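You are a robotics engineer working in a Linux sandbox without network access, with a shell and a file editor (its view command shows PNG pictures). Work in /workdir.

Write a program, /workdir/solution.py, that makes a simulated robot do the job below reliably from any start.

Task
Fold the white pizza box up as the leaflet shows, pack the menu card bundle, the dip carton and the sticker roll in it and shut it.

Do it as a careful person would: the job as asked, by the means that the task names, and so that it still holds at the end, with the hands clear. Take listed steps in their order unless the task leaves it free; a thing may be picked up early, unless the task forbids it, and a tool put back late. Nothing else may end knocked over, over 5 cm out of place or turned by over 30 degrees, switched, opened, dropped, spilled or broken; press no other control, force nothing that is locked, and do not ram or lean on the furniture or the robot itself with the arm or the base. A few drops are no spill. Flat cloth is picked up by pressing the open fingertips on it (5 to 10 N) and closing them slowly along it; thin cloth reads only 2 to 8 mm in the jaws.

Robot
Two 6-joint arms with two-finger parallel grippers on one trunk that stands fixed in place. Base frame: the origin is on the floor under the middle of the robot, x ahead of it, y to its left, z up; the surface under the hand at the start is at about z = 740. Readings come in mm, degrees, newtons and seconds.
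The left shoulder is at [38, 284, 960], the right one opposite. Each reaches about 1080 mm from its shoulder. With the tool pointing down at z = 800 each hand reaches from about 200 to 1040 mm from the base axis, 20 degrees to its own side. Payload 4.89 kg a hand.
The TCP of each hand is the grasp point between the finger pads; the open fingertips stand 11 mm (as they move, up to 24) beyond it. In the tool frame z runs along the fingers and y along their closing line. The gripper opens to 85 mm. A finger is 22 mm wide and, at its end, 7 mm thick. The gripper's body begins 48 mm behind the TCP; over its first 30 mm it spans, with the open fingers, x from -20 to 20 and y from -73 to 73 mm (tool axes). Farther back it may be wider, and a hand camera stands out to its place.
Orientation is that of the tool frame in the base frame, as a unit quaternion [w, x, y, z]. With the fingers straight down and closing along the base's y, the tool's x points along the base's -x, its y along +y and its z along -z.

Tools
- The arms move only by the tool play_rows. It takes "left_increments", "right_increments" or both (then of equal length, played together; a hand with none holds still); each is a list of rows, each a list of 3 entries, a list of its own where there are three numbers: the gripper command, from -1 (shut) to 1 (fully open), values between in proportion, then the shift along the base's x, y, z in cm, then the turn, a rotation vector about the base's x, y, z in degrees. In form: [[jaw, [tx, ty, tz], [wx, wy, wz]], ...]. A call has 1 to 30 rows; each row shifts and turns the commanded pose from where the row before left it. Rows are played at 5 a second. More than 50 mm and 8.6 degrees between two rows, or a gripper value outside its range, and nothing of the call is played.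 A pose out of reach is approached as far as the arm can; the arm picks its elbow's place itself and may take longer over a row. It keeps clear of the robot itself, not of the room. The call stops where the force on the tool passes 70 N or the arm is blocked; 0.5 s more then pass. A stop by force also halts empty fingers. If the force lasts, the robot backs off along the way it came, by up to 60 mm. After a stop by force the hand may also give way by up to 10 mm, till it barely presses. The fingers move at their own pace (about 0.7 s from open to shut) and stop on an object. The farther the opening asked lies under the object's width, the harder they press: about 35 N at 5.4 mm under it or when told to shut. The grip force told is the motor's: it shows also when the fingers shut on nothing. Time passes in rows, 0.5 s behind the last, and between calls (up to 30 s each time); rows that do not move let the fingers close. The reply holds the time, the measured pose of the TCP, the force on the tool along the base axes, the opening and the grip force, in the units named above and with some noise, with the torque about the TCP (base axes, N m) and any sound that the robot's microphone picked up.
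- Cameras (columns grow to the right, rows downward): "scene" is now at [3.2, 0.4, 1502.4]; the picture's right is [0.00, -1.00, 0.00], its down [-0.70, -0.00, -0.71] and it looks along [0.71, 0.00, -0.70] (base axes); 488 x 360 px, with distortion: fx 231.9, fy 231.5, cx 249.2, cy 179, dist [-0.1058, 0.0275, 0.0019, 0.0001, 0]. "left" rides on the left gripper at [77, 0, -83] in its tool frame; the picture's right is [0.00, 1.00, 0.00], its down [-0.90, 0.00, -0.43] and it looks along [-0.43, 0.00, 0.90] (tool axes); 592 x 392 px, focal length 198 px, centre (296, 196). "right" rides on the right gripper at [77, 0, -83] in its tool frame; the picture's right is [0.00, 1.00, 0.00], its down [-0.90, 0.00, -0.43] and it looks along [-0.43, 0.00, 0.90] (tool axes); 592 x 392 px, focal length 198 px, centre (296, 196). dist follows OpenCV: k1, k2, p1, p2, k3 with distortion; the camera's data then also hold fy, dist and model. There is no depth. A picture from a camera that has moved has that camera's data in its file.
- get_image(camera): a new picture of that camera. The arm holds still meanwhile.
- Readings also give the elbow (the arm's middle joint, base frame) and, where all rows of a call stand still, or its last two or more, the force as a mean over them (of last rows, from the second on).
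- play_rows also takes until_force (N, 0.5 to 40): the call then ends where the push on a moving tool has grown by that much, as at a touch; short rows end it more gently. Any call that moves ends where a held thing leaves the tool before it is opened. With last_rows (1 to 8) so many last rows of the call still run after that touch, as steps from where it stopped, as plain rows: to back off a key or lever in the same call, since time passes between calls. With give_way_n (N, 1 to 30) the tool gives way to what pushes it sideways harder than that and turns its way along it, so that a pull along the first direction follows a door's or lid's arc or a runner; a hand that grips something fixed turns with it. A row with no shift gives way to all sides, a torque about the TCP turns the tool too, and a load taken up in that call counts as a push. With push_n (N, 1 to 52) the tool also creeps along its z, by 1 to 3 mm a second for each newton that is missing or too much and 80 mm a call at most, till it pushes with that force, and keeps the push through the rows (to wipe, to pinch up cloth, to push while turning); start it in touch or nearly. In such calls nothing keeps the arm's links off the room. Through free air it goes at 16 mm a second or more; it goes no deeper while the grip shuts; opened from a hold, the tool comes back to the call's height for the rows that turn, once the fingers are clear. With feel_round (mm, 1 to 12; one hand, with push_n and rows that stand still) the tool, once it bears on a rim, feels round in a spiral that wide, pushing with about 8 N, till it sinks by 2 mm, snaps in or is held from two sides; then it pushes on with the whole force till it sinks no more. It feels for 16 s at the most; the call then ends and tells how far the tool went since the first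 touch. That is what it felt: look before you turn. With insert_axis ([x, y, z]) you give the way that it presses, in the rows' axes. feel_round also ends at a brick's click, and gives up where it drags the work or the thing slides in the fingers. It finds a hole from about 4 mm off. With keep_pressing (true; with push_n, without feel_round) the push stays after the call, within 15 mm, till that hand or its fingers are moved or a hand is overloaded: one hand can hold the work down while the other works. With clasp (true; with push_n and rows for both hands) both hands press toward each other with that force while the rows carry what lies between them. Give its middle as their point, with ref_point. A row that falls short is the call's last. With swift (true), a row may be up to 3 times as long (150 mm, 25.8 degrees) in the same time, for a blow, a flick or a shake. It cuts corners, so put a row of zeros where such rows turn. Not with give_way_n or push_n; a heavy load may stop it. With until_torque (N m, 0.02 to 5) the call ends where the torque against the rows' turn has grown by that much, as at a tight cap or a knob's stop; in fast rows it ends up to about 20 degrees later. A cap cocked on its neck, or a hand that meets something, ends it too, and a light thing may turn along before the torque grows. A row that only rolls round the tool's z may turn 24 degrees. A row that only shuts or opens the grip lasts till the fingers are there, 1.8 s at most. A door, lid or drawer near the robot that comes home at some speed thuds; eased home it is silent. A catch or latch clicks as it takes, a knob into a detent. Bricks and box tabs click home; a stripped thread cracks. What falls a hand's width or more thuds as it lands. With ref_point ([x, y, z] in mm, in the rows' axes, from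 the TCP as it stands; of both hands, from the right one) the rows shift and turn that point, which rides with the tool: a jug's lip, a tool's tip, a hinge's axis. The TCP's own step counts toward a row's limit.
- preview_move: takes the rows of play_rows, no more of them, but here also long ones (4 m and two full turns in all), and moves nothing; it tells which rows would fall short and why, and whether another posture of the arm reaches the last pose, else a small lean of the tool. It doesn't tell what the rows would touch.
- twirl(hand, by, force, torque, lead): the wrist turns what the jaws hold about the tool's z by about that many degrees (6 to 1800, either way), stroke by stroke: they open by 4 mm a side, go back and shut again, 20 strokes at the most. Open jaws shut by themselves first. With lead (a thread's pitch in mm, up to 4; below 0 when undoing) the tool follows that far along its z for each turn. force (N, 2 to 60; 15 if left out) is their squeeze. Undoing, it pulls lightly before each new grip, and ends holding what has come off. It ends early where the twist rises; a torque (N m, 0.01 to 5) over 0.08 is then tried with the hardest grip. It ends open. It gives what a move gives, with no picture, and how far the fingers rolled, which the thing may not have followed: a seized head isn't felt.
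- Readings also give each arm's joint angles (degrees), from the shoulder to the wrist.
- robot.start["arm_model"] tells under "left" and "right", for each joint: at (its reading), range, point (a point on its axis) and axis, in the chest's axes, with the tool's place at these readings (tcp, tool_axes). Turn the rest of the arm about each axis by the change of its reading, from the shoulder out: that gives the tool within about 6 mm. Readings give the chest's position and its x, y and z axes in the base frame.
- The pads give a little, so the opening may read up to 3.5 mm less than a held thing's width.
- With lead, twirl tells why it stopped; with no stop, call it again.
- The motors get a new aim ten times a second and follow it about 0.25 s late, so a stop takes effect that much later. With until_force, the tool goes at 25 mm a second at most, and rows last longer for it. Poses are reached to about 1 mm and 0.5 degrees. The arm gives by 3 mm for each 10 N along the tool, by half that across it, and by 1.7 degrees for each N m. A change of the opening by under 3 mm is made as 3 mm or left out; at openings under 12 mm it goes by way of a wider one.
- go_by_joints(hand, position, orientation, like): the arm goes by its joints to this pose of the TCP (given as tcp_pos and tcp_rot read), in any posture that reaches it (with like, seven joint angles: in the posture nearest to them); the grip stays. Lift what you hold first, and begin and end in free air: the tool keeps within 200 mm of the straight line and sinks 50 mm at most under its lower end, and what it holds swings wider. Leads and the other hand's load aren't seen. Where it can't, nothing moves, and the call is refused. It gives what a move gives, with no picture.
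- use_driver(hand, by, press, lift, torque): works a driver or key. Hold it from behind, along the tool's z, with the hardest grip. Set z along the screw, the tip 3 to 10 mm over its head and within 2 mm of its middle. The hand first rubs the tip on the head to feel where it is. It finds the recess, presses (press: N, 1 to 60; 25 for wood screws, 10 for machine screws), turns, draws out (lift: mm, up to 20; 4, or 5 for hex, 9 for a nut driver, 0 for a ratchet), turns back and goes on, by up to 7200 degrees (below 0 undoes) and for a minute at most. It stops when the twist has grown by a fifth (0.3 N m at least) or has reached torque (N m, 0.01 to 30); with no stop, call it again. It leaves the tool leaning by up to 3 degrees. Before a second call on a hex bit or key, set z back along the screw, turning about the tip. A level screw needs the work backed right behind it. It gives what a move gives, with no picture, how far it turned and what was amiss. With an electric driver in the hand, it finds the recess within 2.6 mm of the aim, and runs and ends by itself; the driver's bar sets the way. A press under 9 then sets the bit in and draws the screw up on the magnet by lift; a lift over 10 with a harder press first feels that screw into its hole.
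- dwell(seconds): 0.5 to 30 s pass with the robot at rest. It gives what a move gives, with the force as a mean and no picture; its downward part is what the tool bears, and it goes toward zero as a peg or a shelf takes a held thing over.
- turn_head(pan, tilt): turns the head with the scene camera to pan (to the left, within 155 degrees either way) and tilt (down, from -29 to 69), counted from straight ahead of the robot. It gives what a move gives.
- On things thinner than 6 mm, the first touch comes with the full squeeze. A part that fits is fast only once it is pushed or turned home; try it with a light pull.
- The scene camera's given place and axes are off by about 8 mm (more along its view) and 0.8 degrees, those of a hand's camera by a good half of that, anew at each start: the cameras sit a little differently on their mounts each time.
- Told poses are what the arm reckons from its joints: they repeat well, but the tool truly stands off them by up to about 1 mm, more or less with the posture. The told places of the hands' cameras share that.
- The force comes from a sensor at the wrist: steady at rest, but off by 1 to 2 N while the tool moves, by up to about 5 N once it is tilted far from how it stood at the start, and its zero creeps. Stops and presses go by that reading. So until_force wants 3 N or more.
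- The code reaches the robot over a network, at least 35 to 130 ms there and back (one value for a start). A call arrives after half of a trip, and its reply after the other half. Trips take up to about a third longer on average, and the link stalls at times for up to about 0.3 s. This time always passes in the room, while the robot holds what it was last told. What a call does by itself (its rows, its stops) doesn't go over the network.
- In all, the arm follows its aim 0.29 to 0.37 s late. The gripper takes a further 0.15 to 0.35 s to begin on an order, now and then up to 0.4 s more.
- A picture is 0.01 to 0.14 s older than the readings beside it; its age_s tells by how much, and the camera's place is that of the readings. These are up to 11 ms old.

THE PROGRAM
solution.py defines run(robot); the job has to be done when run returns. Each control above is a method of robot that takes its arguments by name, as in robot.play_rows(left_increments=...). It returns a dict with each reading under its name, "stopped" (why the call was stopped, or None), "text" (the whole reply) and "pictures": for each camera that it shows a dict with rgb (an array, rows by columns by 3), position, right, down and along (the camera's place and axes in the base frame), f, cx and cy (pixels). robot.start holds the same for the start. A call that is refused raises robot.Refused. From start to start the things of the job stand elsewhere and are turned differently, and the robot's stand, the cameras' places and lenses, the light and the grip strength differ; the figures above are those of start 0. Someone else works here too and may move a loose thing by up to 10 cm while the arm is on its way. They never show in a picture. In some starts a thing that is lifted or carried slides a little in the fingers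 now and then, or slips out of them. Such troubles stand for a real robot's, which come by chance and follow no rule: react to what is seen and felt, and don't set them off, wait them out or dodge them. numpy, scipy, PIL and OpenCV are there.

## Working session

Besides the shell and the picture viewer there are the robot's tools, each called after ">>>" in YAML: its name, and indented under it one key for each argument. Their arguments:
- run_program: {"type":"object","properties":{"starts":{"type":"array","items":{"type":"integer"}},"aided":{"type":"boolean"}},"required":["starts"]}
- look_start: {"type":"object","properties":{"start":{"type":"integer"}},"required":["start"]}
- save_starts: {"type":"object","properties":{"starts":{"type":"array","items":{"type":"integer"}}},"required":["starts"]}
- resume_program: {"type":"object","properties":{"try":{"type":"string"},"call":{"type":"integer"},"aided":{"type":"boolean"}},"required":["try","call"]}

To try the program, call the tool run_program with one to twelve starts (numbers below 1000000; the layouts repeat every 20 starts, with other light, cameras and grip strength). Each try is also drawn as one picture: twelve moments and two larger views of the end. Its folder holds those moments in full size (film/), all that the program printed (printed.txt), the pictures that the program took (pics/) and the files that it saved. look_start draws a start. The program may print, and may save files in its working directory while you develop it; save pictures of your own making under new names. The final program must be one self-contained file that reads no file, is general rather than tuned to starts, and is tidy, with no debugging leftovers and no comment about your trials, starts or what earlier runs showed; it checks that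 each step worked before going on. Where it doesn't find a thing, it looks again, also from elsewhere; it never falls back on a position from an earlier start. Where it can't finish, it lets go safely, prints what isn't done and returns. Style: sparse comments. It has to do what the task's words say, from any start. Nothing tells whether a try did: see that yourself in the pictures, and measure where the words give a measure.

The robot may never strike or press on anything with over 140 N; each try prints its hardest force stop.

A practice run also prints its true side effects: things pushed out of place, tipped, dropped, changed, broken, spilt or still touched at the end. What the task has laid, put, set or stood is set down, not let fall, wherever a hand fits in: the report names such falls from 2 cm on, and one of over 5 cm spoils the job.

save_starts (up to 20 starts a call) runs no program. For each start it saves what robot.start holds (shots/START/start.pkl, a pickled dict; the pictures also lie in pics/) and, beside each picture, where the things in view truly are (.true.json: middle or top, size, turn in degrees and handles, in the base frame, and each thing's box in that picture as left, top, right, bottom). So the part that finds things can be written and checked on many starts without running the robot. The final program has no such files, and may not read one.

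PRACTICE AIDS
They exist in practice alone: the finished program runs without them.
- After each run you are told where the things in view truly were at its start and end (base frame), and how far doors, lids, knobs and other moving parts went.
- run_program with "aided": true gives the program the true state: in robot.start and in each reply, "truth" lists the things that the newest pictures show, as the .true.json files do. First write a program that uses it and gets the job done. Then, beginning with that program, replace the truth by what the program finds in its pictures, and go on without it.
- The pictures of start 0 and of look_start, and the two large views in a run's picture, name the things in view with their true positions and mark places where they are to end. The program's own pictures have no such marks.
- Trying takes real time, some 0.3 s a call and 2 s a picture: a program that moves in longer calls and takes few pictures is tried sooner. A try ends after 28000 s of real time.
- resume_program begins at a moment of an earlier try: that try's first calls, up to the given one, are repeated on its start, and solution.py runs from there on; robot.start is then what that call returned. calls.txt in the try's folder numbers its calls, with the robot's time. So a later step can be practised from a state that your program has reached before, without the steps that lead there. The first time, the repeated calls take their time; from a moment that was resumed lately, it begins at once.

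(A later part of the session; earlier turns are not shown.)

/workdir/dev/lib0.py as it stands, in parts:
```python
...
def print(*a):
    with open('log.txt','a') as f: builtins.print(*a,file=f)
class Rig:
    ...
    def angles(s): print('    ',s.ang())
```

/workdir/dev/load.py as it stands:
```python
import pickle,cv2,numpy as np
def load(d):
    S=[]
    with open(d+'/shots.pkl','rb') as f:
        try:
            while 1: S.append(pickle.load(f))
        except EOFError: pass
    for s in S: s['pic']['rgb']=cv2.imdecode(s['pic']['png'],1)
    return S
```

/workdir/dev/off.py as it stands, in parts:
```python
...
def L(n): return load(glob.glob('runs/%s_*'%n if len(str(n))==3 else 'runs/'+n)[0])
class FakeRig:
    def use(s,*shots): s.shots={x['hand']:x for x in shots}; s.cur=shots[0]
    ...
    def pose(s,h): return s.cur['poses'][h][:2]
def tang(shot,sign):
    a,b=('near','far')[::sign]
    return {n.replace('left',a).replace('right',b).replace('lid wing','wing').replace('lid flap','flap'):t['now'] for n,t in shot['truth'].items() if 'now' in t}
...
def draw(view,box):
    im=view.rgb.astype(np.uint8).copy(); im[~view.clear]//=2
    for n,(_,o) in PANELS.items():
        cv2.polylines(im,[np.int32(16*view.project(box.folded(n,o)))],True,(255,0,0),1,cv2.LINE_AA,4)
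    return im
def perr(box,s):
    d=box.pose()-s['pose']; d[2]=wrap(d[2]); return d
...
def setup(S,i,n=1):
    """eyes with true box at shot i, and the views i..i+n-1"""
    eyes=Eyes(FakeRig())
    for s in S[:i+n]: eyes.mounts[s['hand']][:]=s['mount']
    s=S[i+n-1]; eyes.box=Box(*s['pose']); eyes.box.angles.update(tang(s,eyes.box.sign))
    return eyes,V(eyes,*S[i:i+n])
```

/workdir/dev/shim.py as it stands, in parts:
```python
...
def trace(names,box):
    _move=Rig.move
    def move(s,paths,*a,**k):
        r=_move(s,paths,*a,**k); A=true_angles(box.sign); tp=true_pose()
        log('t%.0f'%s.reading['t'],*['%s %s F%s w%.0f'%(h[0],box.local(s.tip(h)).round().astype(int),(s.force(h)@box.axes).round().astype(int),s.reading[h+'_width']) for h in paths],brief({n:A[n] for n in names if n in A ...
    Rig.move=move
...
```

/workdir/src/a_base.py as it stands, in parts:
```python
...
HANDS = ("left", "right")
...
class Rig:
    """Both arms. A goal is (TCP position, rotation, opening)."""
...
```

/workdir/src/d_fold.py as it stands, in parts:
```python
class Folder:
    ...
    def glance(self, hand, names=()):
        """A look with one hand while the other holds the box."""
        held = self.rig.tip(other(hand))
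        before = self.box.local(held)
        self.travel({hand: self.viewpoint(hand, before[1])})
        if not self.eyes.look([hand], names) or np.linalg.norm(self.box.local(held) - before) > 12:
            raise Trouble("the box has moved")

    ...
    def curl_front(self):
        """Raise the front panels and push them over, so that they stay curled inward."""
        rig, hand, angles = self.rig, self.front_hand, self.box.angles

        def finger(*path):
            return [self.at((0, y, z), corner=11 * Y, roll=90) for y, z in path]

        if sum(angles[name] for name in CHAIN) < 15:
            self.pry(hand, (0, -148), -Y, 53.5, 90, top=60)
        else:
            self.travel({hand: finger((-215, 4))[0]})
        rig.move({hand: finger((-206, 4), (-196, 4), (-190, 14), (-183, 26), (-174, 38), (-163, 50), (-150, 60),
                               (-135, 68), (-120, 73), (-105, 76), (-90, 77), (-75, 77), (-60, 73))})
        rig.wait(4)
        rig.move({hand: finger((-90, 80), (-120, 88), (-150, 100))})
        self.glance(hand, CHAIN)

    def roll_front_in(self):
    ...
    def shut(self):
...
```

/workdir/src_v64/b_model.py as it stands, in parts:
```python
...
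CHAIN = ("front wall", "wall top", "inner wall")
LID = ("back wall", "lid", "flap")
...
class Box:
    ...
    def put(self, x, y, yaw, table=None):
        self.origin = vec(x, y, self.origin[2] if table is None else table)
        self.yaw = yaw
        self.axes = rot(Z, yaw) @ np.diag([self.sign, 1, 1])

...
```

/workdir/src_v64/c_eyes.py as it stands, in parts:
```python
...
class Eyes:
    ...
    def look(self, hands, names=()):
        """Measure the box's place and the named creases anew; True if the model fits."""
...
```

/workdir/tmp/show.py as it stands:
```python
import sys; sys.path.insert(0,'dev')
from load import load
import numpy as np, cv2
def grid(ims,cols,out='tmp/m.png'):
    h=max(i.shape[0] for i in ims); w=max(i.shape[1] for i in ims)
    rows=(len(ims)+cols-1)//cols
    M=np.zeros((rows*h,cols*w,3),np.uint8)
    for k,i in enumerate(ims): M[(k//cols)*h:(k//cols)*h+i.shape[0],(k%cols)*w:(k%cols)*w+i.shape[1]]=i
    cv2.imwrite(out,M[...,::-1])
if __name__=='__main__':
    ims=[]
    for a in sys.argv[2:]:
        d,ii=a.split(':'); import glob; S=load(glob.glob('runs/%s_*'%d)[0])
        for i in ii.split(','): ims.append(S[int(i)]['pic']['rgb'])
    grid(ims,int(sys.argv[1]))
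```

>>> run_program:
  starts: [36,38,23,25,29,34]
  aided: true

```text
start 36: the program ran to its end; ended at 728 s after 381 calls; force stops 0; side effects: none; picture: runs/064_start36/film.png
truly, at the start (base frame, mm): white pizza box middle [656.0, 1.0, 741.0], turned 2.0 degrees; menu card bundle middle [650.0, 486.0, 749.0], turned 155.0 degrees; white pizza box inside top [656.0, 3.0, 743.0], turned 2.0 degrees; dip carton middle [657.0, -266.0, 752.0], turned 23.0 degrees; sticker roll middle [626.0, -421.0, 751.0], turned 28.0 degrees; white pizza box lid middle [647.0, 232.0, 741.0], turned to 0.0 degrees (shut 90.0, open 0.0); white pizza box right lid wing middle [750.0, 240.0, 741.0], turned to 0.0 degrees (shut 90.0, open 0.0); white pizza box back wall middle [652.0, 120.0, 741.0], turned to -0.0 degrees (shut 90.0, open 0.0); white pizza box right back ear middle [765.0, 123.0, 741.0], turned to 0.0 degrees (shut 90.0, open 0.0); white pizza box lid flap middle [643.0, 341.0, 741.0], turned to 0.0 degrees (shut 90.0, open 0.0); white pizza box left lid wing middle [545.0, 232.0, 741.0], turned to 0.0 degrees (shut 90.0, open 0.0); white pizza box left back ear middle [539.0, 115.0, 741.0], turned to 0.0 degrees (shut 90.0, open 0.0); white pizza box right side middle [769.0, 6.0, 741.0], turned to 0.0 degrees (shut 90.0, open 0.0); white pizza box inner wall middle [663.0, -176.0, 741.0], turned to -0.0 degrees (shut 90.0, open 0.0); leaflet middle [1006.0, 95.0, 873.0], turned -87.0 degrees; white pizza box left side middle [543.0, -3.0, 741.0], turned to 0.0 degrees (shut 90.0, open 0.0)
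truly, at the end (base frame, mm): white pizza box lid middle [616.0, 29.0, 795.0], turned to 92.3 degrees (shut 90.0, open 0.0); white pizza box wall top middle [617.0, -67.0, 794.0], turned to 91.4 degrees (shut 90.0, open 0.0); white pizza box lid flap middle [617.0, -58.0, 773.0], turned to 87.4 degrees (shut 90.0, open 0.0); white pizza box right side middle [703.0, 23.0, 768.0], turned to 89.3 degrees (shut 90.0, open 0.0); white pizza box inner wall middle [617.0, -63.0, 768.0], turned to 87.9 degrees (shut 90.0, open 0.0); white pizza box front wall middle [617.0, -70.0, 768.0], turned to 89.5 degrees (shut 90.0, open 0.0); white pizza box left lid wing middle [538.0, 25.0, 774.0], turned to 100.6 degrees (shut 90.0, open 0.0); white pizza box left side middle [529.0, 21.0, 768.0], turned to 89.5 degrees (shut 90.0, open 0.0); white pizza box back wall middle [615.0, 115.0, 768.0], turned to 87.6 degrees (shut 90.0, open 0.0); leaflet middle [1006.0, 95.0, 873.0], turned -87.0 degrees
truly, parts that move: white pizza box lid turns from 90 (shut) to 0 (open) degrees: 0 at the start, -2.7 to 92.3 on the way, 92.3 at the end; white pizza box right lid wing turns from 90 (shut) to 0 (open) degrees: 0 at the start, 0 to 171 on the way, 100.3 at the end; white pizza box back wall turns from 90 (shut) to 0 (open) degrees: -0 at the start, -0.3 to 90.5 on the way, 87.6 at the end; white pizza box right back ear turns from 90 (shut) to 0 (open) degrees: 0 at the start, -38.4 to 150.7 on the way, 89.5 at the end; white pizza box lid flap turns from 90 (shut) to 0 (open) degrees: 0 at the start, 0 to 105.8 on the way, 87.4 at the end; white pizza box left lid wing turns from 90 (shut) to 0 (open) degrees: 0 at the start, 0 to 171.7 on the way, 100.6 at the end; white pizza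 box left back ear turns from 90 (shut) to 0 (open) degrees: 0 at the start, -41.1 to 157.9 on the way, 89.5 at the end; white pizza box right side turns from 90 (shut) to 0 (open) degrees: 0 at the start, 0 to 149.4 on the way, 89.3 at the end
The box is folded, packed and shut.

start 38: the program ran to its end; ended at 790 s after 405 calls; force stops 0; side effects: none; picture: runs/064_start38/film.png
truly, at the start (base frame, mm): white pizza box middle [598.0, -93.0, 741.0], turned 42.0 degrees; menu card bundle middle [545.0, 314.0, 749.0], turned 125.0 degrees; white pizza box inside top [597.0, -91.0, 743.0], turned 42.0 degrees; dip carton middle [685.0, -463.0, 752.0], turned 65.0 degrees; sticker roll middle [511.0, -364.0, 751.0], turned -77.0 degrees; white pizza box right back ear middle [605.0, 70.0, 741.0], turned to 0.0 degrees (shut 90.0, open 0.0); white pizza box right side middle [683.0, -18.0, 741.0], turned to -0.0 degrees (shut 90.0, open 0.0); white pizza box right lid wing middle [520.0, 151.0, 741.0], turned to 0.0 degrees (shut 90.0, open 0.0); white pizza box back wall middle [520.0, -4.0, 741.0], turned to -0.0 degrees (shut 90.0, open 0.0); white pizza box lid middle [445.0, 81.0, 741.0], turned to -0.0 degrees (shut 90.0, open 0.0); white pizza box left front ear middle [591.0, -256.0, 741.0], turned to -0.0 degrees (shut 90.0, open 0.0); leaflet middle [913.0, 34.0, 873.0], turned -84.0 degrees; white pizza box right front ear middle [761.0, -106.0, 741.0], turned to -0.0 degrees (shut 90.0, open 0.0); white pizza box left back ear middle [436.0, -79.0, 741.0], turned to 0.0 degrees (shut 90.0, open 0.0); white pizza box lid flap middle [373.0, 162.0, 741.0], turned to 0.0 degrees (shut 90.0, open 0.0); white pizza box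 front wall middle [677.0, -181.0, 741.0], turned to -0.0 degrees (shut 90.0, open 0.0)
truly, at the end (base frame, mm): white pizza box lid middle [571.0, -72.0, 797.0], turned to 91.0 degrees (shut 90.0, open 0.0); white pizza box wall top middle [575.0, -168.0, 794.0], turned to 91.2 degrees (shut 90.0, open 0.0); white pizza box lid flap middle [575.0, -160.0, 777.0], turned to 88.5 degrees (shut 90.0, open 0.0); white pizza box right side middle [658.0, -76.0, 768.0], turned to 89.3 degrees (shut 90.0, open 0.0); white pizza box inner wall middle [575.0, -164.0, 768.0], turned to 88.0 degrees (shut 90.0, open 0.0); white pizza box front wall middle [576.0, -171.0, 768.0], turned to 89.5 degrees (shut 90.0, open 0.0); white pizza box left lid wing middle [493.0, -80.0, 776.0], turned to 100.0 degrees (shut 90.0, open 0.0); white pizza box left side middle [485.0, -83.0, 768.0], turned to 89.5 degrees (shut 90.0, open 0.0); white pizza box back wall middle [568.0, 13.0, 768.0], turned to 87.6 degrees (shut 90.0, open 0.0); leaflet middle [913.0, 34.0, 873.0], turned -84.0 degrees
truly, parts that move: white pizza box right back ear turns from 90 (shut) to 0 (open) degrees: 0 at the start, -40.2 to 150.9 on the way, 89.4 at the end; white pizza box right side turns from 90 (shut) to 0 (open) degrees: -0 at the start, -0 to 149.9 on the way, 89.3 at the end; white pizza box right lid wing turns from 90 (shut) to 0 (open) degrees: 0 at the start, 0 to 171.6 on the way, 100.8 at the end; white pizza box back wall turns from 90 (shut) to 0 (open) degrees: -0 at the start, -0.1 to 90.5 on the way, 87.6 at the end; white pizza box lid turns from 90 (shut) to 0 (open) degrees: -0 at the start, -1.8 to 91 on the way, 91 at the end; white pizza box left front ear turns from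 90 (shut) to 0 (open) degrees: -0 at the start, -48.5 to 163.3 on the way, 89.6 at the end; white pizza box right front ear turns from 90 (shut) to 0 (open) degrees: -0 at the start, -40.2 to 145.8 on the way, 89.6 at the end; white pizza box left back ear turns from 90 (shut) to 0 (open) degrees: 0 at the start, -48.5 to 157.1 on the way, 89.5 at the end
The box is folded, packed and shut.

start 23: the program ran to its end; ended at 761 s after 387 calls; force stops 0; side effects: none; picture: runs/064_start23/film.png
truly, at the start (base frame, mm): white pizza box middle [557.0, 6.0, 741.0], turned 0.0 degrees; menu card bundle middle [640.0, 437.0, 749.0], turned -67.0 degrees; white pizza box inside top [557.0, 8.0, 743.0], turned 0.0 degrees; dip carton middle [513.0, -328.0, 752.0], turned -14.0 degrees; sticker roll middle [740.0, -170.0, 751.0], turned 114.0 degrees; white pizza box inner wall middle [557.0, -171.0, 741.0], turned to -0.0 degrees (shut 90.0, open 0.0); white pizza box right front ear middle [670.0, -112.0, 741.0], turned to -0.0 degrees (shut 90.0, open 0.0); white pizza box wall top middle [557.0, -142.0, 741.0], turned to -0.0 degrees (shut 90.0, open 0.0); white pizza box front wall middle [557.0, -112.0, 741.0], turned to -0.0 degrees (shut 90.0, open 0.0); white pizza box back wall middle [558.0, 125.0, 741.0], turned to -0.0 degrees (shut 90.0, open 0.0); white pizza box lid middle [559.0, 238.0, 741.0], turned to 0.0 degrees (shut 90.0, open 0.0); white pizza box left back ear middle [445.0, 125.0, 741.0], turned to 0.0 degrees (shut 90.0, open 0.0); white pizza box left lid wing middle [456.0, 242.0, 741.0], turned to 0.0 degrees (shut 90.0, open 0.0); white pizza box right back ear middle [671.0, 123.0, 741.0], turned to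 0.0 degrees (shut 90.0, open 0.0); white pizza box right lid wing middle [661.0, 241.0, 741.0], turned to 0.0 degrees (shut 90.0, open 0.0); white pizza box left front ear middle [444.0, -111.0, 741.0], turned to -0.0 degrees (shut 90.0, open 0.0)
truly, at the end (base frame, mm): white pizza box lid middle [529.0, -23.0, 796.0], turned to 91.3 degrees (shut 90.0, open 0.0); white pizza box wall top middle [530.0, -119.0, 795.0], turned to 89.8 degrees (shut 90.0, open 0.0); white pizza box lid flap middle [530.0, -111.0, 776.0], turned to 88.3 degrees (shut 90.0, open 0.0); white pizza box right side middle [616.0, -29.0, 768.0], turned to 89.2 degrees (shut 90.0, open 0.0); white pizza box inner wall middle [530.0, -115.0, 768.0], turned to 89.5 degrees (shut 90.0, open 0.0); white pizza box front wall middle [530.0, -122.0, 768.0], turned to 89.5 degrees (shut 90.0, open 0.0); white pizza box left lid wing middle [450.0, -28.0, 776.0], turned to 99.5 degrees (shut 90.0, open 0.0); white pizza box left side middle [442.0, -31.0, 768.0], turned to 89.3 degrees (shut 90.0, open 0.0); white pizza box back wall middle [528.0, 62.0, 768.0], turned to 87.6 degrees (shut 90.0, open 0.0); leaflet middle [879.0, 122.0, 873.0], turned -92.0 degrees
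truly, parts that move: white pizza box inner wall turns from 90 (shut) to 0 (open) degrees: -0 at the start, -0 to 123.7 on the way, 89.5 at the end; white pizza box right front ear turns from 90 (shut) to 0 (open) degrees: -0 at the start, -41.1 to 148.5 on the way, 89.6 at the end; white pizza box wall top turns from 90 (shut) to 0 (open) degrees: -0 at the start, -0.1 to 91.2 on the way, 89.8 at the end; white pizza box front wall turns from 90 (shut) to 0 (open) degrees: -0 at the start, -0.2 to 90.6 on the way, 89.5 at the end; white pizza box back wall turns from 90 (shut) to 0 (open) degrees: -0 at the start, -0.3 to 90.5 on the way, 87.6 at the end; white pizza box lid turns from 90 (shut) to 0 (open) degrees: 0 at the start, -2.1 to 91.3 on the way, 91.3 at the end; white pizza box left back ear turns from 90 (shut) to 0 (open) degrees: 0 at the start, -45.7 to 155.3 on the way, 89.4 at the end; white pizza box left lid wing turns from 90 (shut) to 0 (open) degrees: 0 at the start, 0 to 169.6 on the way, 99.5 at the end
The box is folded, packed and shut.

start 25: the program ran to its end; ended at 787 s after 420 calls; force stops 0; side effects: none; picture: runs/064_start25/film.png
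truly, at the start (base frame, mm): white pizza box middle [638.0, 94.0, 741.0], turned -161.0 degrees; menu card bundle middle [711.0, 379.0, 749.0], turned 111.0 degrees; white pizza box inside top [638.0, 92.0, 743.0], turned -161.0 degrees; dip carton middle [633.0, -351.0, 752.0], turned -51.0 degrees; sticker roll middle [832.0, -350.0, 751.0], turned 135.0 degrees; white pizza box right lid wing middle [617.0, -162.0, 741.0], turned to 0.0 degrees (shut 90.0, open 0.0); white pizza box lid flap middle [748.0, -228.0, 741.0], turned to 0.0 degrees (shut 90.0, open 0.0); white pizza box lid middle [713.0, -125.0, 741.0], turned to 0.0 degrees (shut 90.0, open 0.0); white pizza box front wall middle [600.0, 206.0, 741.0], turned to -0.0 degrees (shut 90.0, open 0.0); white pizza box wall top middle [590.0, 234.0, 741.0], turned to -0.0 degrees (shut 90.0, open 0.0); white pizza box right front ear middle [493.0, 168.0, 741.0], turned to -0.0 degrees (shut 90.0, open 0.0); white pizza box inner wall middle [580.0, 262.0, 741.0], turned to -0.0 degrees (shut 90.0, open 0.0); white pizza box right back ear middle [569.0, -54.0, 741.0], turned to 0.0 degrees (shut 90.0, open 0.0); white pizza box right side middle [531.0, 57.0, 741.0], turned to 0.0 degrees (shut 90.0, open 0.0); white pizza box left front ear middle [707.0, 242.0, 741.0], turned to -0.0 degrees (shut 90.0, open 0.0); white pizza box left side middle [745.0, 130.0, 741.0], turned to 0.0 degrees (shut 90.0, open 0.0)
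truly, at the end (base frame, mm): white pizza box lid middle [608.0, 94.0, 797.0], turned to 91.0 degrees (shut 90.0, open 0.0); white pizza box wall top middle [608.0, 190.0, 794.0], turned to 91.7 degrees (shut 90.0, open 0.0); white pizza box lid flap middle [608.0, 181.0, 777.0], turned to 88.5 degrees (shut 90.0, open 0.0); white pizza box left side middle [695.0, 101.0, 768.0], turned to 89.4 degrees (shut 90.0, open 0.0); white pizza box inner wall middle [608.0, 186.0, 768.0], turned to 87.5 degrees (shut 90.0, open 0.0); white pizza box front wall middle [608.0, 193.0, 768.0], turned to 89.5 degrees (shut 90.0, open 0.0); white pizza box right lid wing middle [530.0, 98.0, 776.0], turned to 100.2 degrees (shut 90.0, open 0.0); white pizza box right side middle [521.0, 101.0, 768.0], turned to 89.5 degrees (shut 90.0, open 0.0); white pizza box back wall middle [608.0, 8.0, 768.0], turned to 87.6 degrees (shut 90.0, open 0.0); leaflet middle [1023.0, -104.0, 873.0], turned -85.0 degrees
truly, parts that move: white pizza box right lid wing turns from 90 (shut) to 0 (open) degrees: 0 at the start, 0 to 170.8 on the way, 100.2 at the end; white pizza box lid flap turns from 90 (shut) to 0 (open) degrees: 0 at the start, 0 to 110.9 on the way, 88.5 at the end; white pizza box lid turns from 90 (shut) to 0 (open) degrees: 0 at the start, -2.3 to 91 on the way, 91 at the end; white pizza box front wall turns from 90 (shut) to 0 (open) degrees: -0 at the start, -0.1 to 90.5 on the way, 89.5 at the end; white pizza box wall top turns from 90 (shut) to 0 (open) degrees: -0 at the start, -0.1 to 92.9 on the way, 91.7 at the end; white pizza box right front ear turns from 90 (shut) to 0 (open) degrees: -0 at the start, -40.3 to 156.7 on the way, 89.6 at the end; white pizza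 box inner wall turns from 90 (shut) to 0 (open) degrees: -0 at the start, -0 to 125 on the way, 87.5 at the end; white pizza box right back ear turns from 90 (shut) to 0 (open) degrees: 0 at the start, -40.3 to 154.8 on the way, 89.5 at the end
The box is folded, packed and shut.

start 29: the program ran to its end; ended at 788 s after 400 calls; force stops 0; side effects: none; picture: runs/064_start29/film.png
truly, at the start (base frame, mm): white pizza box middle [697.0, 189.0, 741.0], turned -179.0 degrees; menu card bundle middle [703.0, 498.0, 749.0], turned 13.0 degrees; white pizza box inside top [697.0, 187.0, 743.0], turned -179.0 degrees; dip carton middle [840.0, -356.0, 752.0], turned 120.0 degrees; sticker roll middle [635.0, -256.0, 751.0], turned 156.0 degrees; white pizza box lid flap middle [704.0, -150.0, 741.0], turned to 0.0 degrees (shut 90.0, open 0.0); white pizza box right front ear middle [581.0, 304.0, 741.0], turned to -0.0 degrees (shut 90.0, open 0.0); white pizza box right side middle [583.0, 187.0, 741.0], turned to 0.0 degrees (shut 90.0, open 0.0); white pizza box front wall middle [694.0, 307.0, 741.0], turned to -0.0 degrees (shut 90.0, open 0.0); white pizza box wall top middle [694.0, 337.0, 741.0], turned to -0.0 degrees (shut 90.0, open 0.0); white pizza box inner wall middle [693.0, 367.0, 741.0], turned to -0.0 degrees (shut 90.0, open 0.0); white pizza box lid middle [701.0, -42.0, 741.0], turned to 0.0 degrees (shut 90.0, open 0.0); white pizza box right back ear middle [586.0, 69.0, 741.0], turned to 0.0 degrees (shut 90.0, open 0.0); white pizza box left lid wing middle [804.0, -43.0, 741.0], turned to 0.0 degrees (shut 90.0, open 0.0); white pizza box right lid wing middle [599.0, -48.0, 741.0], turned to 0.0 degrees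 (shut 90.0, open 0.0); white pizza box back wall middle [699.0, 71.0, 741.0], turned to -0.0 degrees (shut 90.0, open 0.0)
truly, at the end (base frame, mm): white pizza box lid middle [689.0, 172.0, 797.0], turned to 90.6 degrees (shut 90.0, open 0.0); white pizza box wall top middle [688.0, 268.0, 795.0], turned to 88.3 degrees (shut 90.0, open 0.0); white pizza box lid flap middle [688.0, 260.0, 778.0], turned to 88.8 degrees (shut 90.0, open 0.0); white pizza box left side middle [776.0, 180.0, 768.0], turned to 89.2 degrees (shut 90.0, open 0.0); white pizza box inner wall middle [688.0, 264.0, 769.0], turned to 90.9 degrees (shut 90.0, open 0.0); white pizza box front wall middle [688.0, 271.0, 768.0], turned to 89.5 degrees (shut 90.0, open 0.0); white pizza box right lid wing middle [610.0, 176.0, 777.0], turned to 99.0 degrees (shut 90.0, open 0.0); white pizza box right side middle [602.0, 179.0, 768.0], turned to 89.2 degrees (shut 90.0, open 0.0); white pizza box back wall middle [689.0, 87.0, 768.0], turned to 87.5 degrees (shut 90.0, open 0.0); leaflet middle [1018.0, 101.0, 873.0], turned -77.0 degrees
truly, parts that move: white pizza box lid flap turns from 90 (shut) to 0 (open) degrees: 0 at the start, 0 to 108.9 on the way, 88.8 at the end; white pizza box right front ear turns from 90 (shut) to 0 (open) degrees: -0 at the start, -43.3 to 154.3 on the way, 89.6 at the end; white pizza box right side turns from 90 (shut) to 0 (open) degrees: 0 at the start, 0 to 150.5 on the way, 89.2 at the end; white pizza box front wall turns from 90 (shut) to 0 (open) degrees: -0 at the start, -0 to 90.6 on the way, 89.5 at the end; white pizza box wall top turns from 90 (shut) to 0 (open) degrees: -0 at the start, -0.3 to 89.8 on the way, 88.3 at the end; white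 pizza box inner wall turns from 90 (shut) to 0 (open) degrees: -0 at the start, -0 to 125.8 on the way, 90.9 at the end; white pizza box lid turns from 90 (shut) to 0 (open) degrees: 0 at the start, -2.5 to 90.6 on the way, 90.6 at the end; white pizza box right back ear turns from 90 (shut) to 0 (open) degrees: 0 at the start, -43.2 to 153.5 on the way, 89.4 at the end
The box is folded, packed and shut.

start 34: the program ran to its end; ended at 742 s after 382 calls; force stops 0; side effects: none; picture: runs/064_start34/film.png
truly, at the start (base frame, mm): white pizza box middle [694.0, -137.0, 741.0], turned -14.0 degrees; menu card bundle middle [772.0, 344.0, 749.0], turned 153.0 degrees; white pizza box inside top [695.0, -135.0, 743.0], turned -14.0 degrees; dip carton middle [796.0, -379.0, 752.0], turned 11.0 degrees; sticker roll middle [580.0, -400.0, 751.0], turned -23.0 degrees; white pizza box left lid wing middle [653.0, 116.0, 741.0], turned to 0.0 degrees (shut 90.0, open 0.0); white pizza box inner wall middle [650.0, -309.0, 741.0], turned to -0.0 degrees (shut 90.0, open 0.0); white pizza box left back ear middle [614.0, 5.0, 741.0], turned to 0.0 degrees (shut 90.0, open 0.0); white pizza box wall top middle [657.0, -280.0, 741.0], turned to -0.0 degrees (shut 90.0, open 0.0); white pizza box front wall middle [665.0, -251.0, 741.0], turned to -0.0 degrees (shut 90.0, open 0.0); white pizza box lid middle [752.0, 87.0, 741.0], turned to 0.0 degrees (shut 90.0, open 0.0); white pizza box back wall middle [724.0, -22.0, 741.0], turned to -0.0 degrees (shut 90.0, open 0.0); white pizza box right front ear middle [774.0, -279.0, 741.0], turned to -0.0 degrees (shut 90.0, open 0.0); white pizza box left front ear middle [556.0, -222.0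, 741.0], turned to -0.0 degrees (shut 90.0, open 0.0); white pizza box lid flap middle [779.0, 192.0, 741.0], turned to 0.0 degrees (shut 90.0, open 0.0); white pizza box left side middle [585.0, -108.0, 741.0], turned to 0.0 degrees (shut 90.0, open 0.0)
truly, at the end (base frame, mm): white pizza box lid middle [670.0, -79.0, 796.0], turned to 91.2 degrees (shut 90.0, open 0.0); white pizza box wall top middle [668.0, -175.0, 795.0], turned to 90.3 degrees (shut 90.0, open 0.0); white pizza box lid flap middle [668.0, -167.0, 776.0], turned to 88.4 degrees (shut 90.0, open 0.0); white pizza box right side middle [756.0, -88.0, 768.0], turned to 89.2 degrees (shut 90.0, open 0.0); white pizza box inner wall middle [668.0, -171.0, 768.0], turned to 88.9 degrees (shut 90.0, open 0.0); white pizza box front wall middle [668.0, -178.0, 768.0], turned to 89.5 degrees (shut 90.0, open 0.0); white pizza box left lid wing middle [591.0, -82.0, 776.0], turned to 99.3 degrees (shut 90.0, open 0.0); white pizza box left side middle [583.0, -85.0, 768.0], turned to 89.3 degrees (shut 90.0, open 0.0); white pizza box back wall middle [671.0, 6.0, 768.0], turned to 87.6 degrees (shut 90.0, open 0.0); leaflet middle [1004.0, -56.0, 873.0], turned -94.0 degrees
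truly, parts that move: white pizza box left lid wing turns from 90 (shut) to 0 (open) degrees: 0 at the start, 0 to 169.3 on the way, 99.3 at the end; white pizza box inner wall turns from 90 (shut) to 0 (open) degrees: -0 at the start, -0 to 123.7 on the way, 88.9 at the end; white pizza box left back ear turns from 90 (shut) to 0 (open) degrees: 0 at the start, -46.3 to 159 on the way, 89.4 at the end; white pizza box wall top turns from 90 (shut) to 0 (open) degrees: -0 at the start, -0.3 to 91.7 on the way, 90.3 at the end; white pizza box front wall turns from 90 (shut) to 0 (open) degrees: -0 at the start, -0.2 to 90.6 on the way, 89.5 at the end; white pizza box lid turns from 90 (shut) to 0 (open) degrees: 0 at the start, -2.4 to 91.2 on the way, 91.2 at the end; white pizza box back wall turns from 90 (shut) to 0 (open) degrees: -0 at the start, -0.1 to 90.5 on the way, 87.6 at the end; white pizza box right front ear turns from 90 (shut) to 0 (open) degrees: -0 at the start, -40.2 to 148.3 on the way, 89.6 at the end
The box is folded, packed and shut.
```

```bash
cd /workdir; dev/sum 6
```

```text
== 064_start23 The box is folded, packed and shut.
   blank [556.5 6.3 -0.4] edge 408.0 target [531.5 -20. -0. ] room [35, 48, 32] 88 | t91 ns88(88) nfe-21(-22) nbe-21(-22) | t140 fs87(87) ffe-18(-18) fbe-18(-18) | t219 nfe87(89) nbe87(87) ffe86(83) fbe83(84) ns83(83) fs84(84) | clickclick | t315 fw88(90) ns89(89) fs89(89) | t366 flap34(34) | t408 bw16(18) lid3(-1) flap26(34) | t447 bw-1(0) lid2(-0) flap28(34) | t502 nw101(100) | t552 fw101(101) | t595 flap55(60) | t637 bw19(17) lid-4(-2) flap51(56) | t760 bw88(88) lid89(91) flap69(88)
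== 064_start25 The box is folded, packed and shut.
   blank [637.9 94.4 198.9] edge 504.0 target [614. 90. 180.] room [17, 16, 95] 118 | t98 ns87(87) nfe-16(-18) nbe-16(-18) | t146 fs86(87) ffe-17(-16) fbe-16(-16) | t221 nfe96(87) nbe85(86) ffe84(84) fbe83(84) ns84(84) fs83(84) | clickclick | t311 fw89(90) ns89(90) fs89(90) | t359 flap37(35) | t400 bw17(18) lid2(-1) flap31(35) | t438 bw-1(0) lid2(-0) flap33(35) | !#38 t451 q0.95 [-0.6 2.3 0.2]  | t490 nw101(101) | t538 fw101(101) | !#44 t552 q0.92 [-0.2 2.1 -0.1]  | t579 flap58(62) | t619 bw18(18) lid-2(-2) flap57(59) | 
   TROUBLE a finger has come down on something
   | 
   MOVED menu [710. 378. 111.] [646. 354. 110.] level 0 [-0.5 -0.5 -0.5]
   | 
   TROUBLE stopped in row 13 (right hand): the held thing left the tool; the commanded pose is now the measured one
   | t714 bw19(18) lid-4(-2) | 
   MOVED sticker [ 834. -349. 0.] [ 768. -188. 0.] level 0 [1.5 0.5 0. ]
   | t786 bw87(88) lid89(91) flap70(88)
== 064_start29 The box is folded, packed and shut.
   blank [696.6 188.5 181.1] edge 560.0 target [686.6 170. 180. ] room [56, 151, 16] 49 | t113 ns88(88) nfe-18(-20) nbe-19(-20) | t161 fs87(86) ffe-16(-15) fbe-14(-15) | t244 nfe94(86) nbe88(87) ffe81(84) fbe91(86) ns86(86) fs84(83) | !#27 t287 q0.75 [ 0.4 3.7 -0. ] fw11(42) wt1(1) iw87(39) | clickclick | t340 fw89(90) ns89(89) fs89(89) | t390 flap34(35) | t433 bw18(18) lid0(-1) flap32(35) | t472 bw-1(0) lid1(-0) flap31(35) | t522 nw101(100) | t571 fw98(100) | t613 flap57(60) | t655 bw20(19) lid-4(-2) flap56(58) | t788 bw87(88) lid90(91) flap70(89)
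== 064_start34 The box is folded, packed and shut.
   blank [ 694.1 -136.3 345.5] edge 504.0 target [669.1 -80. 360. ] room [33, 39, 63] 64 | t84 ns88(88) nfe-22(-22) nbe-22(-22) | t133 fs87(87) ffe-17(-17) fbe-17(-17) | t212 nfe90(90) nbe85(89) ffe87(83) fbe81(84) ns88(89) fs84(85) | clickclick | t303 fw89(90) ns89(89) fs89(89) | t355 flap36(34) | t397 bw17(18) lid2(-1) flap31(34) | t436 bw-0(0) lid1(-0) flap34(34) | t486 nw100(100) | t535 fw101(102) | t577 flap56(58) | t617 bw20(18) lid-4(-2) flap56(57) | t741 bw86(88) lid90(91) flap70(88)
== 064_start36 The box is folded, packed and shut.
   blank [655.9 1.8 2.1] edge 456.0 target [615.9 30. -0. ] room [35, 32, 192] 136 | t83 ns87(87) nfe-19(-19) nbe-18(-18) | t131 fs86(87) ffe-16(-16) fbe-16(-16) | t207 nfe92(89) nbe84(88) ffe88(84) fbe80(84) ns86(86) fs84(84) | clickclick | t294 fw89(90) ns89(90) fs89(90) | t343 flap37(35) | t384 bw17(18) lid0(-1) flap32(36) | t423 bw-0(0) lid1(-0) flap34(36) | t471 nw101(101) | t519 fw101(101) | t559 flap56(58) | t600 bw18(18) lid-2(-3) flap54(56) | t727 bw86(88) lid90(92) flap70(87)
== 064_start38 The box is folded, packed and shut.
   blank [598.5 -92.6 41.5] edge 408.0 target [573.5 -70. 0. ] room [0, 135, 40] 72 | t127 ns88(88) nfe-24(-24) nbe-23(-24) | t177 fs87(87) ffe-17(-17) fbe-17(-17) | t255 nfe92(92) nbe85(88) ffe87(81) fbe80(84) ns83(83) fs84(85) | clickclick | t351 fw90(90) ns89(90) fs89(90) | t402 flap37(35) | t443 bw17(19) lid2(-1) flap32(35) | t481 bw-0(0) lid1(-0) flap35(35) | t529 nw101(101) | t579 fw101(102) | t620 flap56(58) | t662 bw17(17) lid-1(-2) flap54(56) | t789 bw86(88) lid90(91) flap71(88)
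```

```bash
cd /workdir; cp -r src src_v64; cat > tmp/a.py <<'E'
exec(open('dev/off.py').read())
for d in sorted(glob.glob('runs/064_*'))+sorted(glob.glob('runs/059_*'))[:3]:
    S=load(d)
    for s in S:
        A=tang(s,1)
        if 10<A.get('front wall',0)<80: print(d[5:],round(s['t']),[A[k] for k in CHAIN],end=' | ')
E
python tmp/a.py; echo; grep "look#" runs/064_start36/log.txt | tail -3; grep -n "def shut" -A3 src/d_fold.py
```

```text
064_start23 262 [43.5, 1.4, 38.1] | 064_start25 263 [42.4, 1.4, 38.5] | 064_start29 287 [42.4, 1.4, 39.4] | 064_start34 254 [44.0, 1.4, 37.9] | 064_start36 248 [44.6, 1.4, 36.4] | 064_start38 298 [43.5, 1.4, 38.0] | 059_start13 274 [41.8, 1.4, 40.3] | 059_start16 253 [43.3, 1.4, 38.1] | 059_start17 312 [44.0, 1.4, 37.5] | 
look#52 t656 q0.97 [616.  25.   1.] [-0.1 -0.1  0. ]
look#55 t688 q0.96 [616.  25.   1.] [-0.  -0.1  0. ]
look#58 t727 q0.93 [616.  22.   1.] [ 0.3 -0.3 -0. ] bw86(88) lid90(92) flap70(87)
315:    def shut(self):
316-        rig, hand, tucker, angles = self.rig, self.lid_hand, self.front_hand, self.box.angles
317-
318-        def push(wall, lid, radius, tilt=30, opening=85):
```

```bash
cd /workdir && cat > tmp/a.py <<'E'
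exec(open('dev/off.py').read())
for d in sorted(glob.glob('runs/064_*'))+sorted(glob.glob('runs/059_*')):
    S=load(d)
    for i,s in enumerate(S):
        A=tang(s,1)
        if 10<A.get('front wall',0)<80:
          for prior in (0,1):
            eyes,vs=setup(S,i,1); b=eyes.box; b.angles.update(zip(CHAIN,(43*prior,prior,38*prior))); b.put(*(b.pose()+(2,-3,0)))
            eyes.rig.use(s); eyes.look([s['hand']],CHAIN); print(d[5:],'%.2f'%eyes.quality,perr(b,s),[round(b.angles[k]) for k in CHAIN],end=' | ')
          print()
E
python tmp/a.py
```

```text
064_start23 0.98 [-1.  -0.6 -0.2] [46, 14, 19] | 064_start23 0.98 [-0.9 -0.5 -0.1] [44, -1, 39] | 
064_start25 0.90 [-0.   0.7  0.2] [55, 10, 7] | 064_start25 0.94 [-0.   0.7  0.2] [43, -1, 39] | 
064_start29 0.87 [ 0.2  0.5 -0.1] [49, 12, 17] | 064_start29 0.92 [ 0.3  0.4 -0.2] [43, 1, 40] | 
064_start34 0.94 [-0.8  0.7 -0.1] [47, 13, 19] | 064_start34 0.94 [-0.8  0.7 -0.1] [47, 13, 19] | 
064_start36 0.99 [-0.5  0.9 -0.2] [46, 14, 20] | 064_start36 0.99 [-0.5  1.  -0.2] [45, -1, 38] | 
064_start38 0.94 [-1.   0.8 -0.3] [49, 12, 16] | 064_start38 0.98 [-0.9  0.8 -0.2] [44, -1, 39] | 
059_start13 0.87 [-0.4 -0.8  0.1] [47, 13, 17] | 059_start13 0.96 [-0.4 -0.8  0.1] [42, -2, 42] | 
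059_start16 0.91 [-0.1 -0.1 -0.2] [48, 10, 20] | 059_start16 0.95 [-0.   0.  -0.1] [45, -2, 39] | 
059_start17 0.93 [ 0.2 -0.1  0.2] [49, 12, 18] | 059_start17 0.99 [ 0.2 -0.1  0.3] [45, -2, 40] | 
059_start18 0.94 [ 0.5  0.7 -0.1] [48, 11, 19] | 059_start18 0.99 [ 0.6  0.7 -0.1] [46, -1, 38] | 
059_start3 0.91 [-0.3  0.6  0. ] [52, 10, 13] | 059_start3 0.98 [-0.3  0.7  0.1] [45, -2, 40] | 
059_start4 0.95 [-0.2  0.1 -0. ] [48, 12, 18] | 059_start4 0.98 [-0.1  0.2  0. ] [45, -2, 40] | 
```

```bash
cd /workdir && python - <<'E'
def sub(f,a,b):
    s=open(f).read(); assert s.count(a)==1,(f,a,s.count(a)); open(f,'w').write(s.replace(a,b))
sub('src/d_fold.py','''        self.glance(hand, CHAIN)
''','''        angles.update(zip(CHAIN, (43, 1, 38)))
        self.glance(hand, CHAIN)
''')
E
cat > dev/t3.py <<'E'
def body(rig,F,box):
    box.angles.update(dict.fromkeys([*CHAIN, "near front ear", "far front ear"], 90))
    trace(["back wall","lid","flap","near wing"],box)
    m=Rig.move; n=[0]
    def move(s,paths,step=45,**k):
        if len(paths)==2 and step in (8,12) and n[0]<2:
            n[0]+=1; paths={F.lid_hand:paths[F.lid_hand]}
        return m(s,paths,step,**k)
    Rig.move=move
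    F.shut()
E
dev/res.py 064_start36 688 'body(rig,F,box)' dev/t3.py
```

```text
1349 solution.py
['357 688.5 s get_image', '358 688.5 s get_image']
```

>>> resume_program:
  try: "064_start36"
  call: 358
  aided: true

```text
start 36: the program ran to its end; ended at 794 s after 68 calls; force stops 0; side effects: none; picture: runs/065_start36/film.png
truly, at the start (base frame, mm): white pizza box middle [656.0, 1.0, 741.0], turned 2.0 degrees; menu card bundle middle [650.0, 486.0, 749.0], turned 155.0 degrees; white pizza box inside top [656.0, 3.0, 743.0], turned 2.0 degrees; dip carton middle [657.0, -266.0, 752.0], turned 23.0 degrees; sticker roll middle [626.0, -421.0, 751.0], turned 28.0 degrees; white pizza box lid middle [647.0, 232.0, 741.0], turned to 0.0 degrees (shut 90.0, open 0.0); white pizza box right lid wing middle [750.0, 240.0, 741.0], turned to 0.0 degrees (shut 90.0, open 0.0); white pizza box back wall middle [652.0, 120.0, 741.0], turned to -0.0 degrees (shut 90.0, open 0.0); white pizza box right back ear middle [765.0, 123.0, 741.0], turned to 0.0 degrees (shut 90.0, open 0.0); white pizza box lid flap middle [643.0, 341.0, 741.0], turned to 0.0 degrees (shut 90.0, open 0.0); white pizza box left lid wing middle [545.0, 232.0, 741.0], turned to 0.0 degrees (shut 90.0, open 0.0); white pizza box left back ear middle [539.0, 115.0, 741.0], turned to 0.0 degrees (shut 90.0, open 0.0); white pizza box right side middle [769.0, 6.0, 741.0], turned to 0.0 degrees (shut 90.0, open 0.0); white pizza box inner wall middle [663.0, -176.0, 741.0], turned to -0.0 degrees (shut 90.0, open 0.0); leaflet middle [1006.0, 95.0, 873.0], turned -87.0 degrees; white pizza box left side middle [543.0, -3.0, 741.0], turned to 0.0 degrees (shut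 90.0, open 0.0)
truly, at the end (base frame, mm): white pizza box middle [619.0, -76.0, 741.0], turned 1.0 degrees; menu card bundle middle [619.0, -48.0, 752.0], turned -177.0 degrees; white pizza box inside top [619.0, -74.0, 743.0], turned 1.0 degrees; dip carton middle [581.0, -103.0, 755.0], turned 2.0 degrees; sticker roll middle [659.0, -99.0, 754.0], turned 26.0 degrees; white pizza box lid flap middle [616.0, 126.0, 934.0], turned to 58.5 degrees (shut 90.0, open 0.0); white pizza box right lid wing middle [694.0, 87.0, 849.0], turned to 100.9 degrees (shut 90.0, open 0.0); white pizza box lid middle [616.0, 102.0, 837.0], turned to 46.8 degrees (shut 90.0, open 0.0); white pizza box left lid wing middle [538.0, 84.0, 849.0], turned to 101.3 degrees (shut 90.0, open 0.0); white pizza box right back ear middle [674.0, 15.0, 767.0], turned to 86.8 degrees (shut 90.0, open 0.0); white pizza box left back ear middle [561.0, 12.0, 767.0], turned to 88.3 degrees (shut 90.0, open 0.0); white pizza box back wall middle [617.0, 41.0, 750.0], turned to 18.6 degrees (shut 90.0, open 0.0); white pizza box right side middle [705.0, -74.0, 768.0], turned to 91.4 degrees (shut 90.0, open 0.0); white pizza box left side middle [533.0, -77.0, 768.0], turned to 91.4 degrees (shut 90.0, open 0.0); white pizza box wall top middle [621.0, -164.0, 794.0], turned to 93.5 degrees (shut 90.0, open 0.0); white pizza box inner wall middle [620.0, -160.0, 768.0], turned to 85.7 degrees (shut 90.0, open 0.0)
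truly, parts that move: white pizza box lid turns from 90 (shut) to 0 (open) degrees: 0 at the start, -2.7 to 96.8 on the way, 46.8 at the end; white pizza box right lid wing turns from 90 (shut) to 0 (open) degrees: 0 at the start, 0 to 171 on the way, 100.9 at the end; white pizza box back wall turns from 90 (shut) to 0 (open) degrees: -0 at the start, -0.3 to 90.5 on the way, 18.6 at the end; white pizza box right back ear turns from 90 (shut) to 0 (open) degrees: 0 at the start, -38.4 to 150.7 on the way, 86.8 at the end; white pizza box lid flap turns from 90 (shut) to 0 (open) degrees: 0 at the start, 0 to 101.2 on the way, 58.5 at the end; white pizza box left lid wing turns from 90 (shut) to 0 (open) degrees: 0 at the start, 0 to 171.7 on the way, 101.3 at the end; white pizza box left back ear turns from 90 (shut) to 0 (open) degrees: 0 at the start, -41.1 to 157.9 on the way, 88.3 at the end; white pizza box right side turns from 90 (shut) to 0 (open) degrees: 0 at the start, 0 to 149.4 on the way, 91.4 at the end
```

```bash
cd /workdir && dev/last | cut -c1-170
```

```text
== /workdir/runs/065_start36
look#0 t688 q0.96 [616. 26. 1.] [-0.3 0.7 0. ]
t690 l [ 35 240 190] F[ 1 -1 0] w0 bw=18 lid=-3 flap=56 nw=101 box [ 0 -1] -0
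t692 r [ 0 -83 79] F[ 0 1 -1] w0 bw=18 lid=-3 flap=56 nw=101 box [ 0 -1] -0
t694 r [ 0 -83 58] F[0 0 0] w0 bw=18 lid=-3 flap=56 nw=101 box [ 0 -1] -0
t696 r [ 0 -83 56] F[ 0 5 25] w0 bw=18 lid=-3 flap=56 nw=101 box [ 0 -1] -0
t697 l [ 34 240 190] F[1 0 1] w0 bw=18 lid=-3 flap=56 nw=101 box [ 0 -1] -0
t699 l [ -1 382 73] F[2 1 0] w0 bw=18 lid=-3 flap=56 nw=101 box [ 0 -1] -0
t701 l [ 0 382 37] F[ 2 1 -1] w0 bw=18 lid=-3 flap=56 nw=101 box [ 0 -1] -0
t709 l [-1 76 82] F[2 2 0] w85 bw=90 lid=48 flap=58 nw=101 box [ 0 -1] -0
t710 r [ -2 -84 68] F[ 1 1 -2] w0 bw=90 lid=47 flap=58 nw=101 box [ 0 -1] -0
t712 r [ 0 -150 100] F[-1 1 -2] w0 bw=90 lid=47 flap=58 nw=101 box [ 0 -1] -0
t713 l [ 0 59 63] F[2 1 0] w85 bw=90 lid=64 flap=58 nw=101 box [ 0 -6] 0
t715 r [ 0 -96 113] F[0 1 0] w0 bw=90 lid=64 flap=60 nw=101 box [ 0 -6] 0
t716 l [-1 53 66] F[3 2 0] w85 bw=90 lid=64 flap=60 nw=101 box [ 0 -7] 0
t718 l [ 0 53 45] F[2 1 1] w85 bw=90 lid=80 flap=58 nw=101 box [ 0 -7] 0
t719 r [ 0 -130 100] F[ 0 1 -2] w0 bw=90 lid=80 flap=58 nw=101 box [ 0 -7] 0
t721 l [ 0 53 37] F[1 0 6] w85 bw=90 lid=86 flap=40 nw=101 box [ 0 -7] 0
t724 l [ 0 113 153] F[ 2 1 -1] w85 bw=56 lid=53 flap=47 nw=101 box [ 0 -7] 0
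t726 l [ 34 241 249] F[ 0 -1 0] w0 r [ 34 -30 250] F[-1 0 -1] w0 bw=56 lid=50 flap=47 nw=101 box [ 0 -7] 0
look#3 t725 q0.76 [616. 34. 1.] [ 0.1 15.6 -0.4] bw67(56) lid36(50) flap61(47)
t729 l [ 35 240 277] F[ 1 -1 0] w0 bw=56 lid=50 flap=47 nw=101 box [ 0 -16] 0
t731 r [ 0 -83 78] F[ 0 1 -1] w0 bw=56 lid=50 flap=47 nw=101 box [ 0 -15] 0
t734 r [ 1 -83 55] F[ 0 1 -1] w0 bw=56 lid=50 flap=47 nw=101 box [ 0 -16] 0
t735 r [ 1 -82 54] F[ 0 7 24] w0 bw=56 lid=50 flap=47 nw=101 box [ 0 -16] 0
t736 l [ 34 241 277] F[1 0 1] w0 bw=56 lid=50 flap=47 nw=101 box [ 0 -16] 0
look#5 t736 q0.98 [617. 34. 1.] [ 0.2 15.9 -0.1]
t739 l [ 0 105 276] F[ 3 1 -1] w0 bw=56 lid=50 flap=47 nw=101 box [ 0 -16] 0
t744 l [ 0 75 82] F[3 3 0] w86 bw=63 lid=60 flap=47 nw=101 box [ -1 -41] 0
t745 r [ -2 -84 53] F[ 0 1 -2] w0 bw=63 lid=60 flap=47 nw=101 box [ -1 -46] 0
t746 r [ 0 -150 101] F[ 0 1 -2] w0 bw=63 lid=59 flap=47 nw=101 box [ -1 -46] 0
t748 l [ 0 60 64] F[3 1 1] w85 bw=63 lid=59 flap=47 nw=101 box [ 0 -73] 0
t750 r [ 1 -96 113] F[ 1 1 -1] w0 bw=64 lid=59 flap=47 nw=101 box [ 0 -73] 0
t753 r [ 1 -72 97] F[ 0 -1 -1] w0 l [ 0 54 67] F[2 4 1] w86 bw=58 lid=58 flap=75 nw=101 box [ 0 -79] 0
t754 r [ 1 -81 62] F[ 0 1 -1] w0 l [ 0 53 45] F[2 2 1] w85 bw=57 lid=63 flap=75 nw=101 box [ 0 -97] 0
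t757 r [ 0 -130 101] F[ 0 1 -2] w0 bw=58 lid=62 flap=59 nw=101 box [ 0 -97] 0
t758 l [ 0 53 35] F[1 2 2] w85 bw=58 lid=62 flap=58 nw=101 box [ 1 -101] 0
t761 l [ 0 112 155] F[ 2 1 -1] w85 bw=58 lid=49 flap=58 nw=101 box [ 1 -101] 0
t764 l [ 35 240 278] F[ 1 -1 1] w0 r [ 35 -29 252] F[ 0 0 -1] w0 bw=50 lid=49 flap=58 nw=101 box [ 0 -101] 0
look#6 t763 q0.34 [617. 28. -0.] [-0.9 95.1 -1. ] bw136(50) lid-29(49) flap24(58)
t767 l [ 36 240 291] F[ 1 -1 0] w0 r [ 36 -30 291] F[ 0 1 -1] w0 bw=50 lid=49 flap=58 nw=101 box [ 1 -95] 1
look#8 t767 q0.37 [617. 27. 0.] [-1.3 94.1 -0.6] bw136(50) lid-28(49) flap24(58)
t770 l [ 35 240 330] F[1 0 1] w0 r [ 35 -30 331] F[ 0 1 -1] w0 bw=50 lid=49 flap=58 nw=101 box [ 1 -94] 1
look#10 t770 q0.58 [617. 7. 1.] [-1.3 73.7 -0.1] fw58(90) wt13(94) iw-15(86) bw126(50) lid-23(49) flap55(58) ns91(91) nfe93(90) nbe123(88) nw131(101) fs91(91) ffe-3(90) f
 find#11 menu 2 0.00 None 
t781 r [ 35 -179 233] F[ 0 1 -1] w0 bw=50 lid=49 flap=58 nw=101 box [ 1 -74] 0
t783 l [-1 71 86] F[0 1 2] w85 bw=25 lid=97 flap=59 nw=117 box [ 2 -82] 0
 find#12 menu 1 0.00 None 
TROUBLE the menu card bundle is gone
t785 l [-1 71 86] F[1 0 1] w85 bw=25 lid=97 flap=59 nw=117 box [ 2 -82] 0
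 grip left 85 85.3 0.2 z86.2 [1. 0.3 1. ]
t786 l [ -1 71 161] F[ 0 0 -1] w85 bw=36 lid=69 flap=58 nw=101 box [ 2 -82] 0
t789 l [ 35 239 277] F[ 1 -1 0] w0 r [ 35 -30 233] F[ 0 1 -1] w0 bw=19 lid=47 flap=58 nw=101 box [ 2 -82] 0
look#13 t789 q0.16 [614. 91. 1.] [ -5. 166.8 0. ]
t792 l [ 35 239 290] F[ 1 -1 0] w0 r [ 35 -30 291] F[-1 0 -1] w0 bw=19 lid=47 flap=58 nw=101 box [ 2 -167] -0
look#15 t791 q0.18 [622. 99. -2.] [ 2.8 174.5 -3.3]
t793 l [ 34 239 330] F[ 1 -1 0] w0 r [ 35 -30 331] F[ 0 0 -1] w0 bw=19 lid=47 flap=58 nw=101 box [ 4 -175] 3
look#17 t793 q0.38 [614. 103. 1.] [ -5. 178.4 -0.1] fw87(90) wt-6(94) iw-4(86) bw108(19) lid37(47) flap-16(58) ns148(91) nfe-13(90) nbe124(88) nw109(101) fs88(91) ffe-2(9
UNFINISHED the box cannot be made out
```

```bash
cd /workdir; cat > tmp/a.py <<'E'
exec(open('dev/off.py').read())
S=L('065')
def trial(i,prior,off):
    eyes,vs=setup(S,i,2); b=eyes.box; T=[b.angles[k] for k in LID]; b.angles.update(zip(LID,prior)); b.put(*(b.pose()+off))
    eyes.rig.use(S[i],S[i+1]); 
    class R(FakeRig):
        pass
    eyes.views=lambda hands: vs
    eyes.look(HANDS,LID); print(i,prior,'q%.2f'%eyes.quality,perr(b,S[i]),[round(b.angles[k]) for k in LID],T)
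    return eyes,vs
for prior in ((18,-3,56),(55,50,55),(45,45,55),(65,55,55)):
    e,vs=trial(3,prior,(0,7,0))
trial(6,(55,50,55),(0,25,0))
trial(6,(55,50,55),(0,95,0))
e,vs=setup(S,3,2); grid([draw(v,e.box) for v in vs],2)
E
python tmp/a.py
```

```text
3 (18, -3, 56) q0.75 [ 0.2 15.6 -0.4] [67, 36, 61] [55.7, 49.7, 46.9]
3 (55, 50, 55) q0.91 [ 0.1  0.3 -0.4] [52, 49, 46] [55.7, 49.7, 46.9]
3 (45, 45, 55) q0.91 [ 0.1  0.3 -0.4] [52, 49, 46] [55.7, 49.7, 46.9]
3 (65, 55, 55) q0.91 [ 0.1  0.3 -0.4] [52, 49, 46] [55.7, 49.7, 46.9]
6 (55, 50, 55) q0.59 [-0.6 29.3 -0.3] [62, 44, 55] [50.4, 49.1, 58.5]
6 (55, 50, 55) q0.35 [-1.  95.2 -1.3] [136, -30, 23] [50.4, 49.1, 58.5]
```

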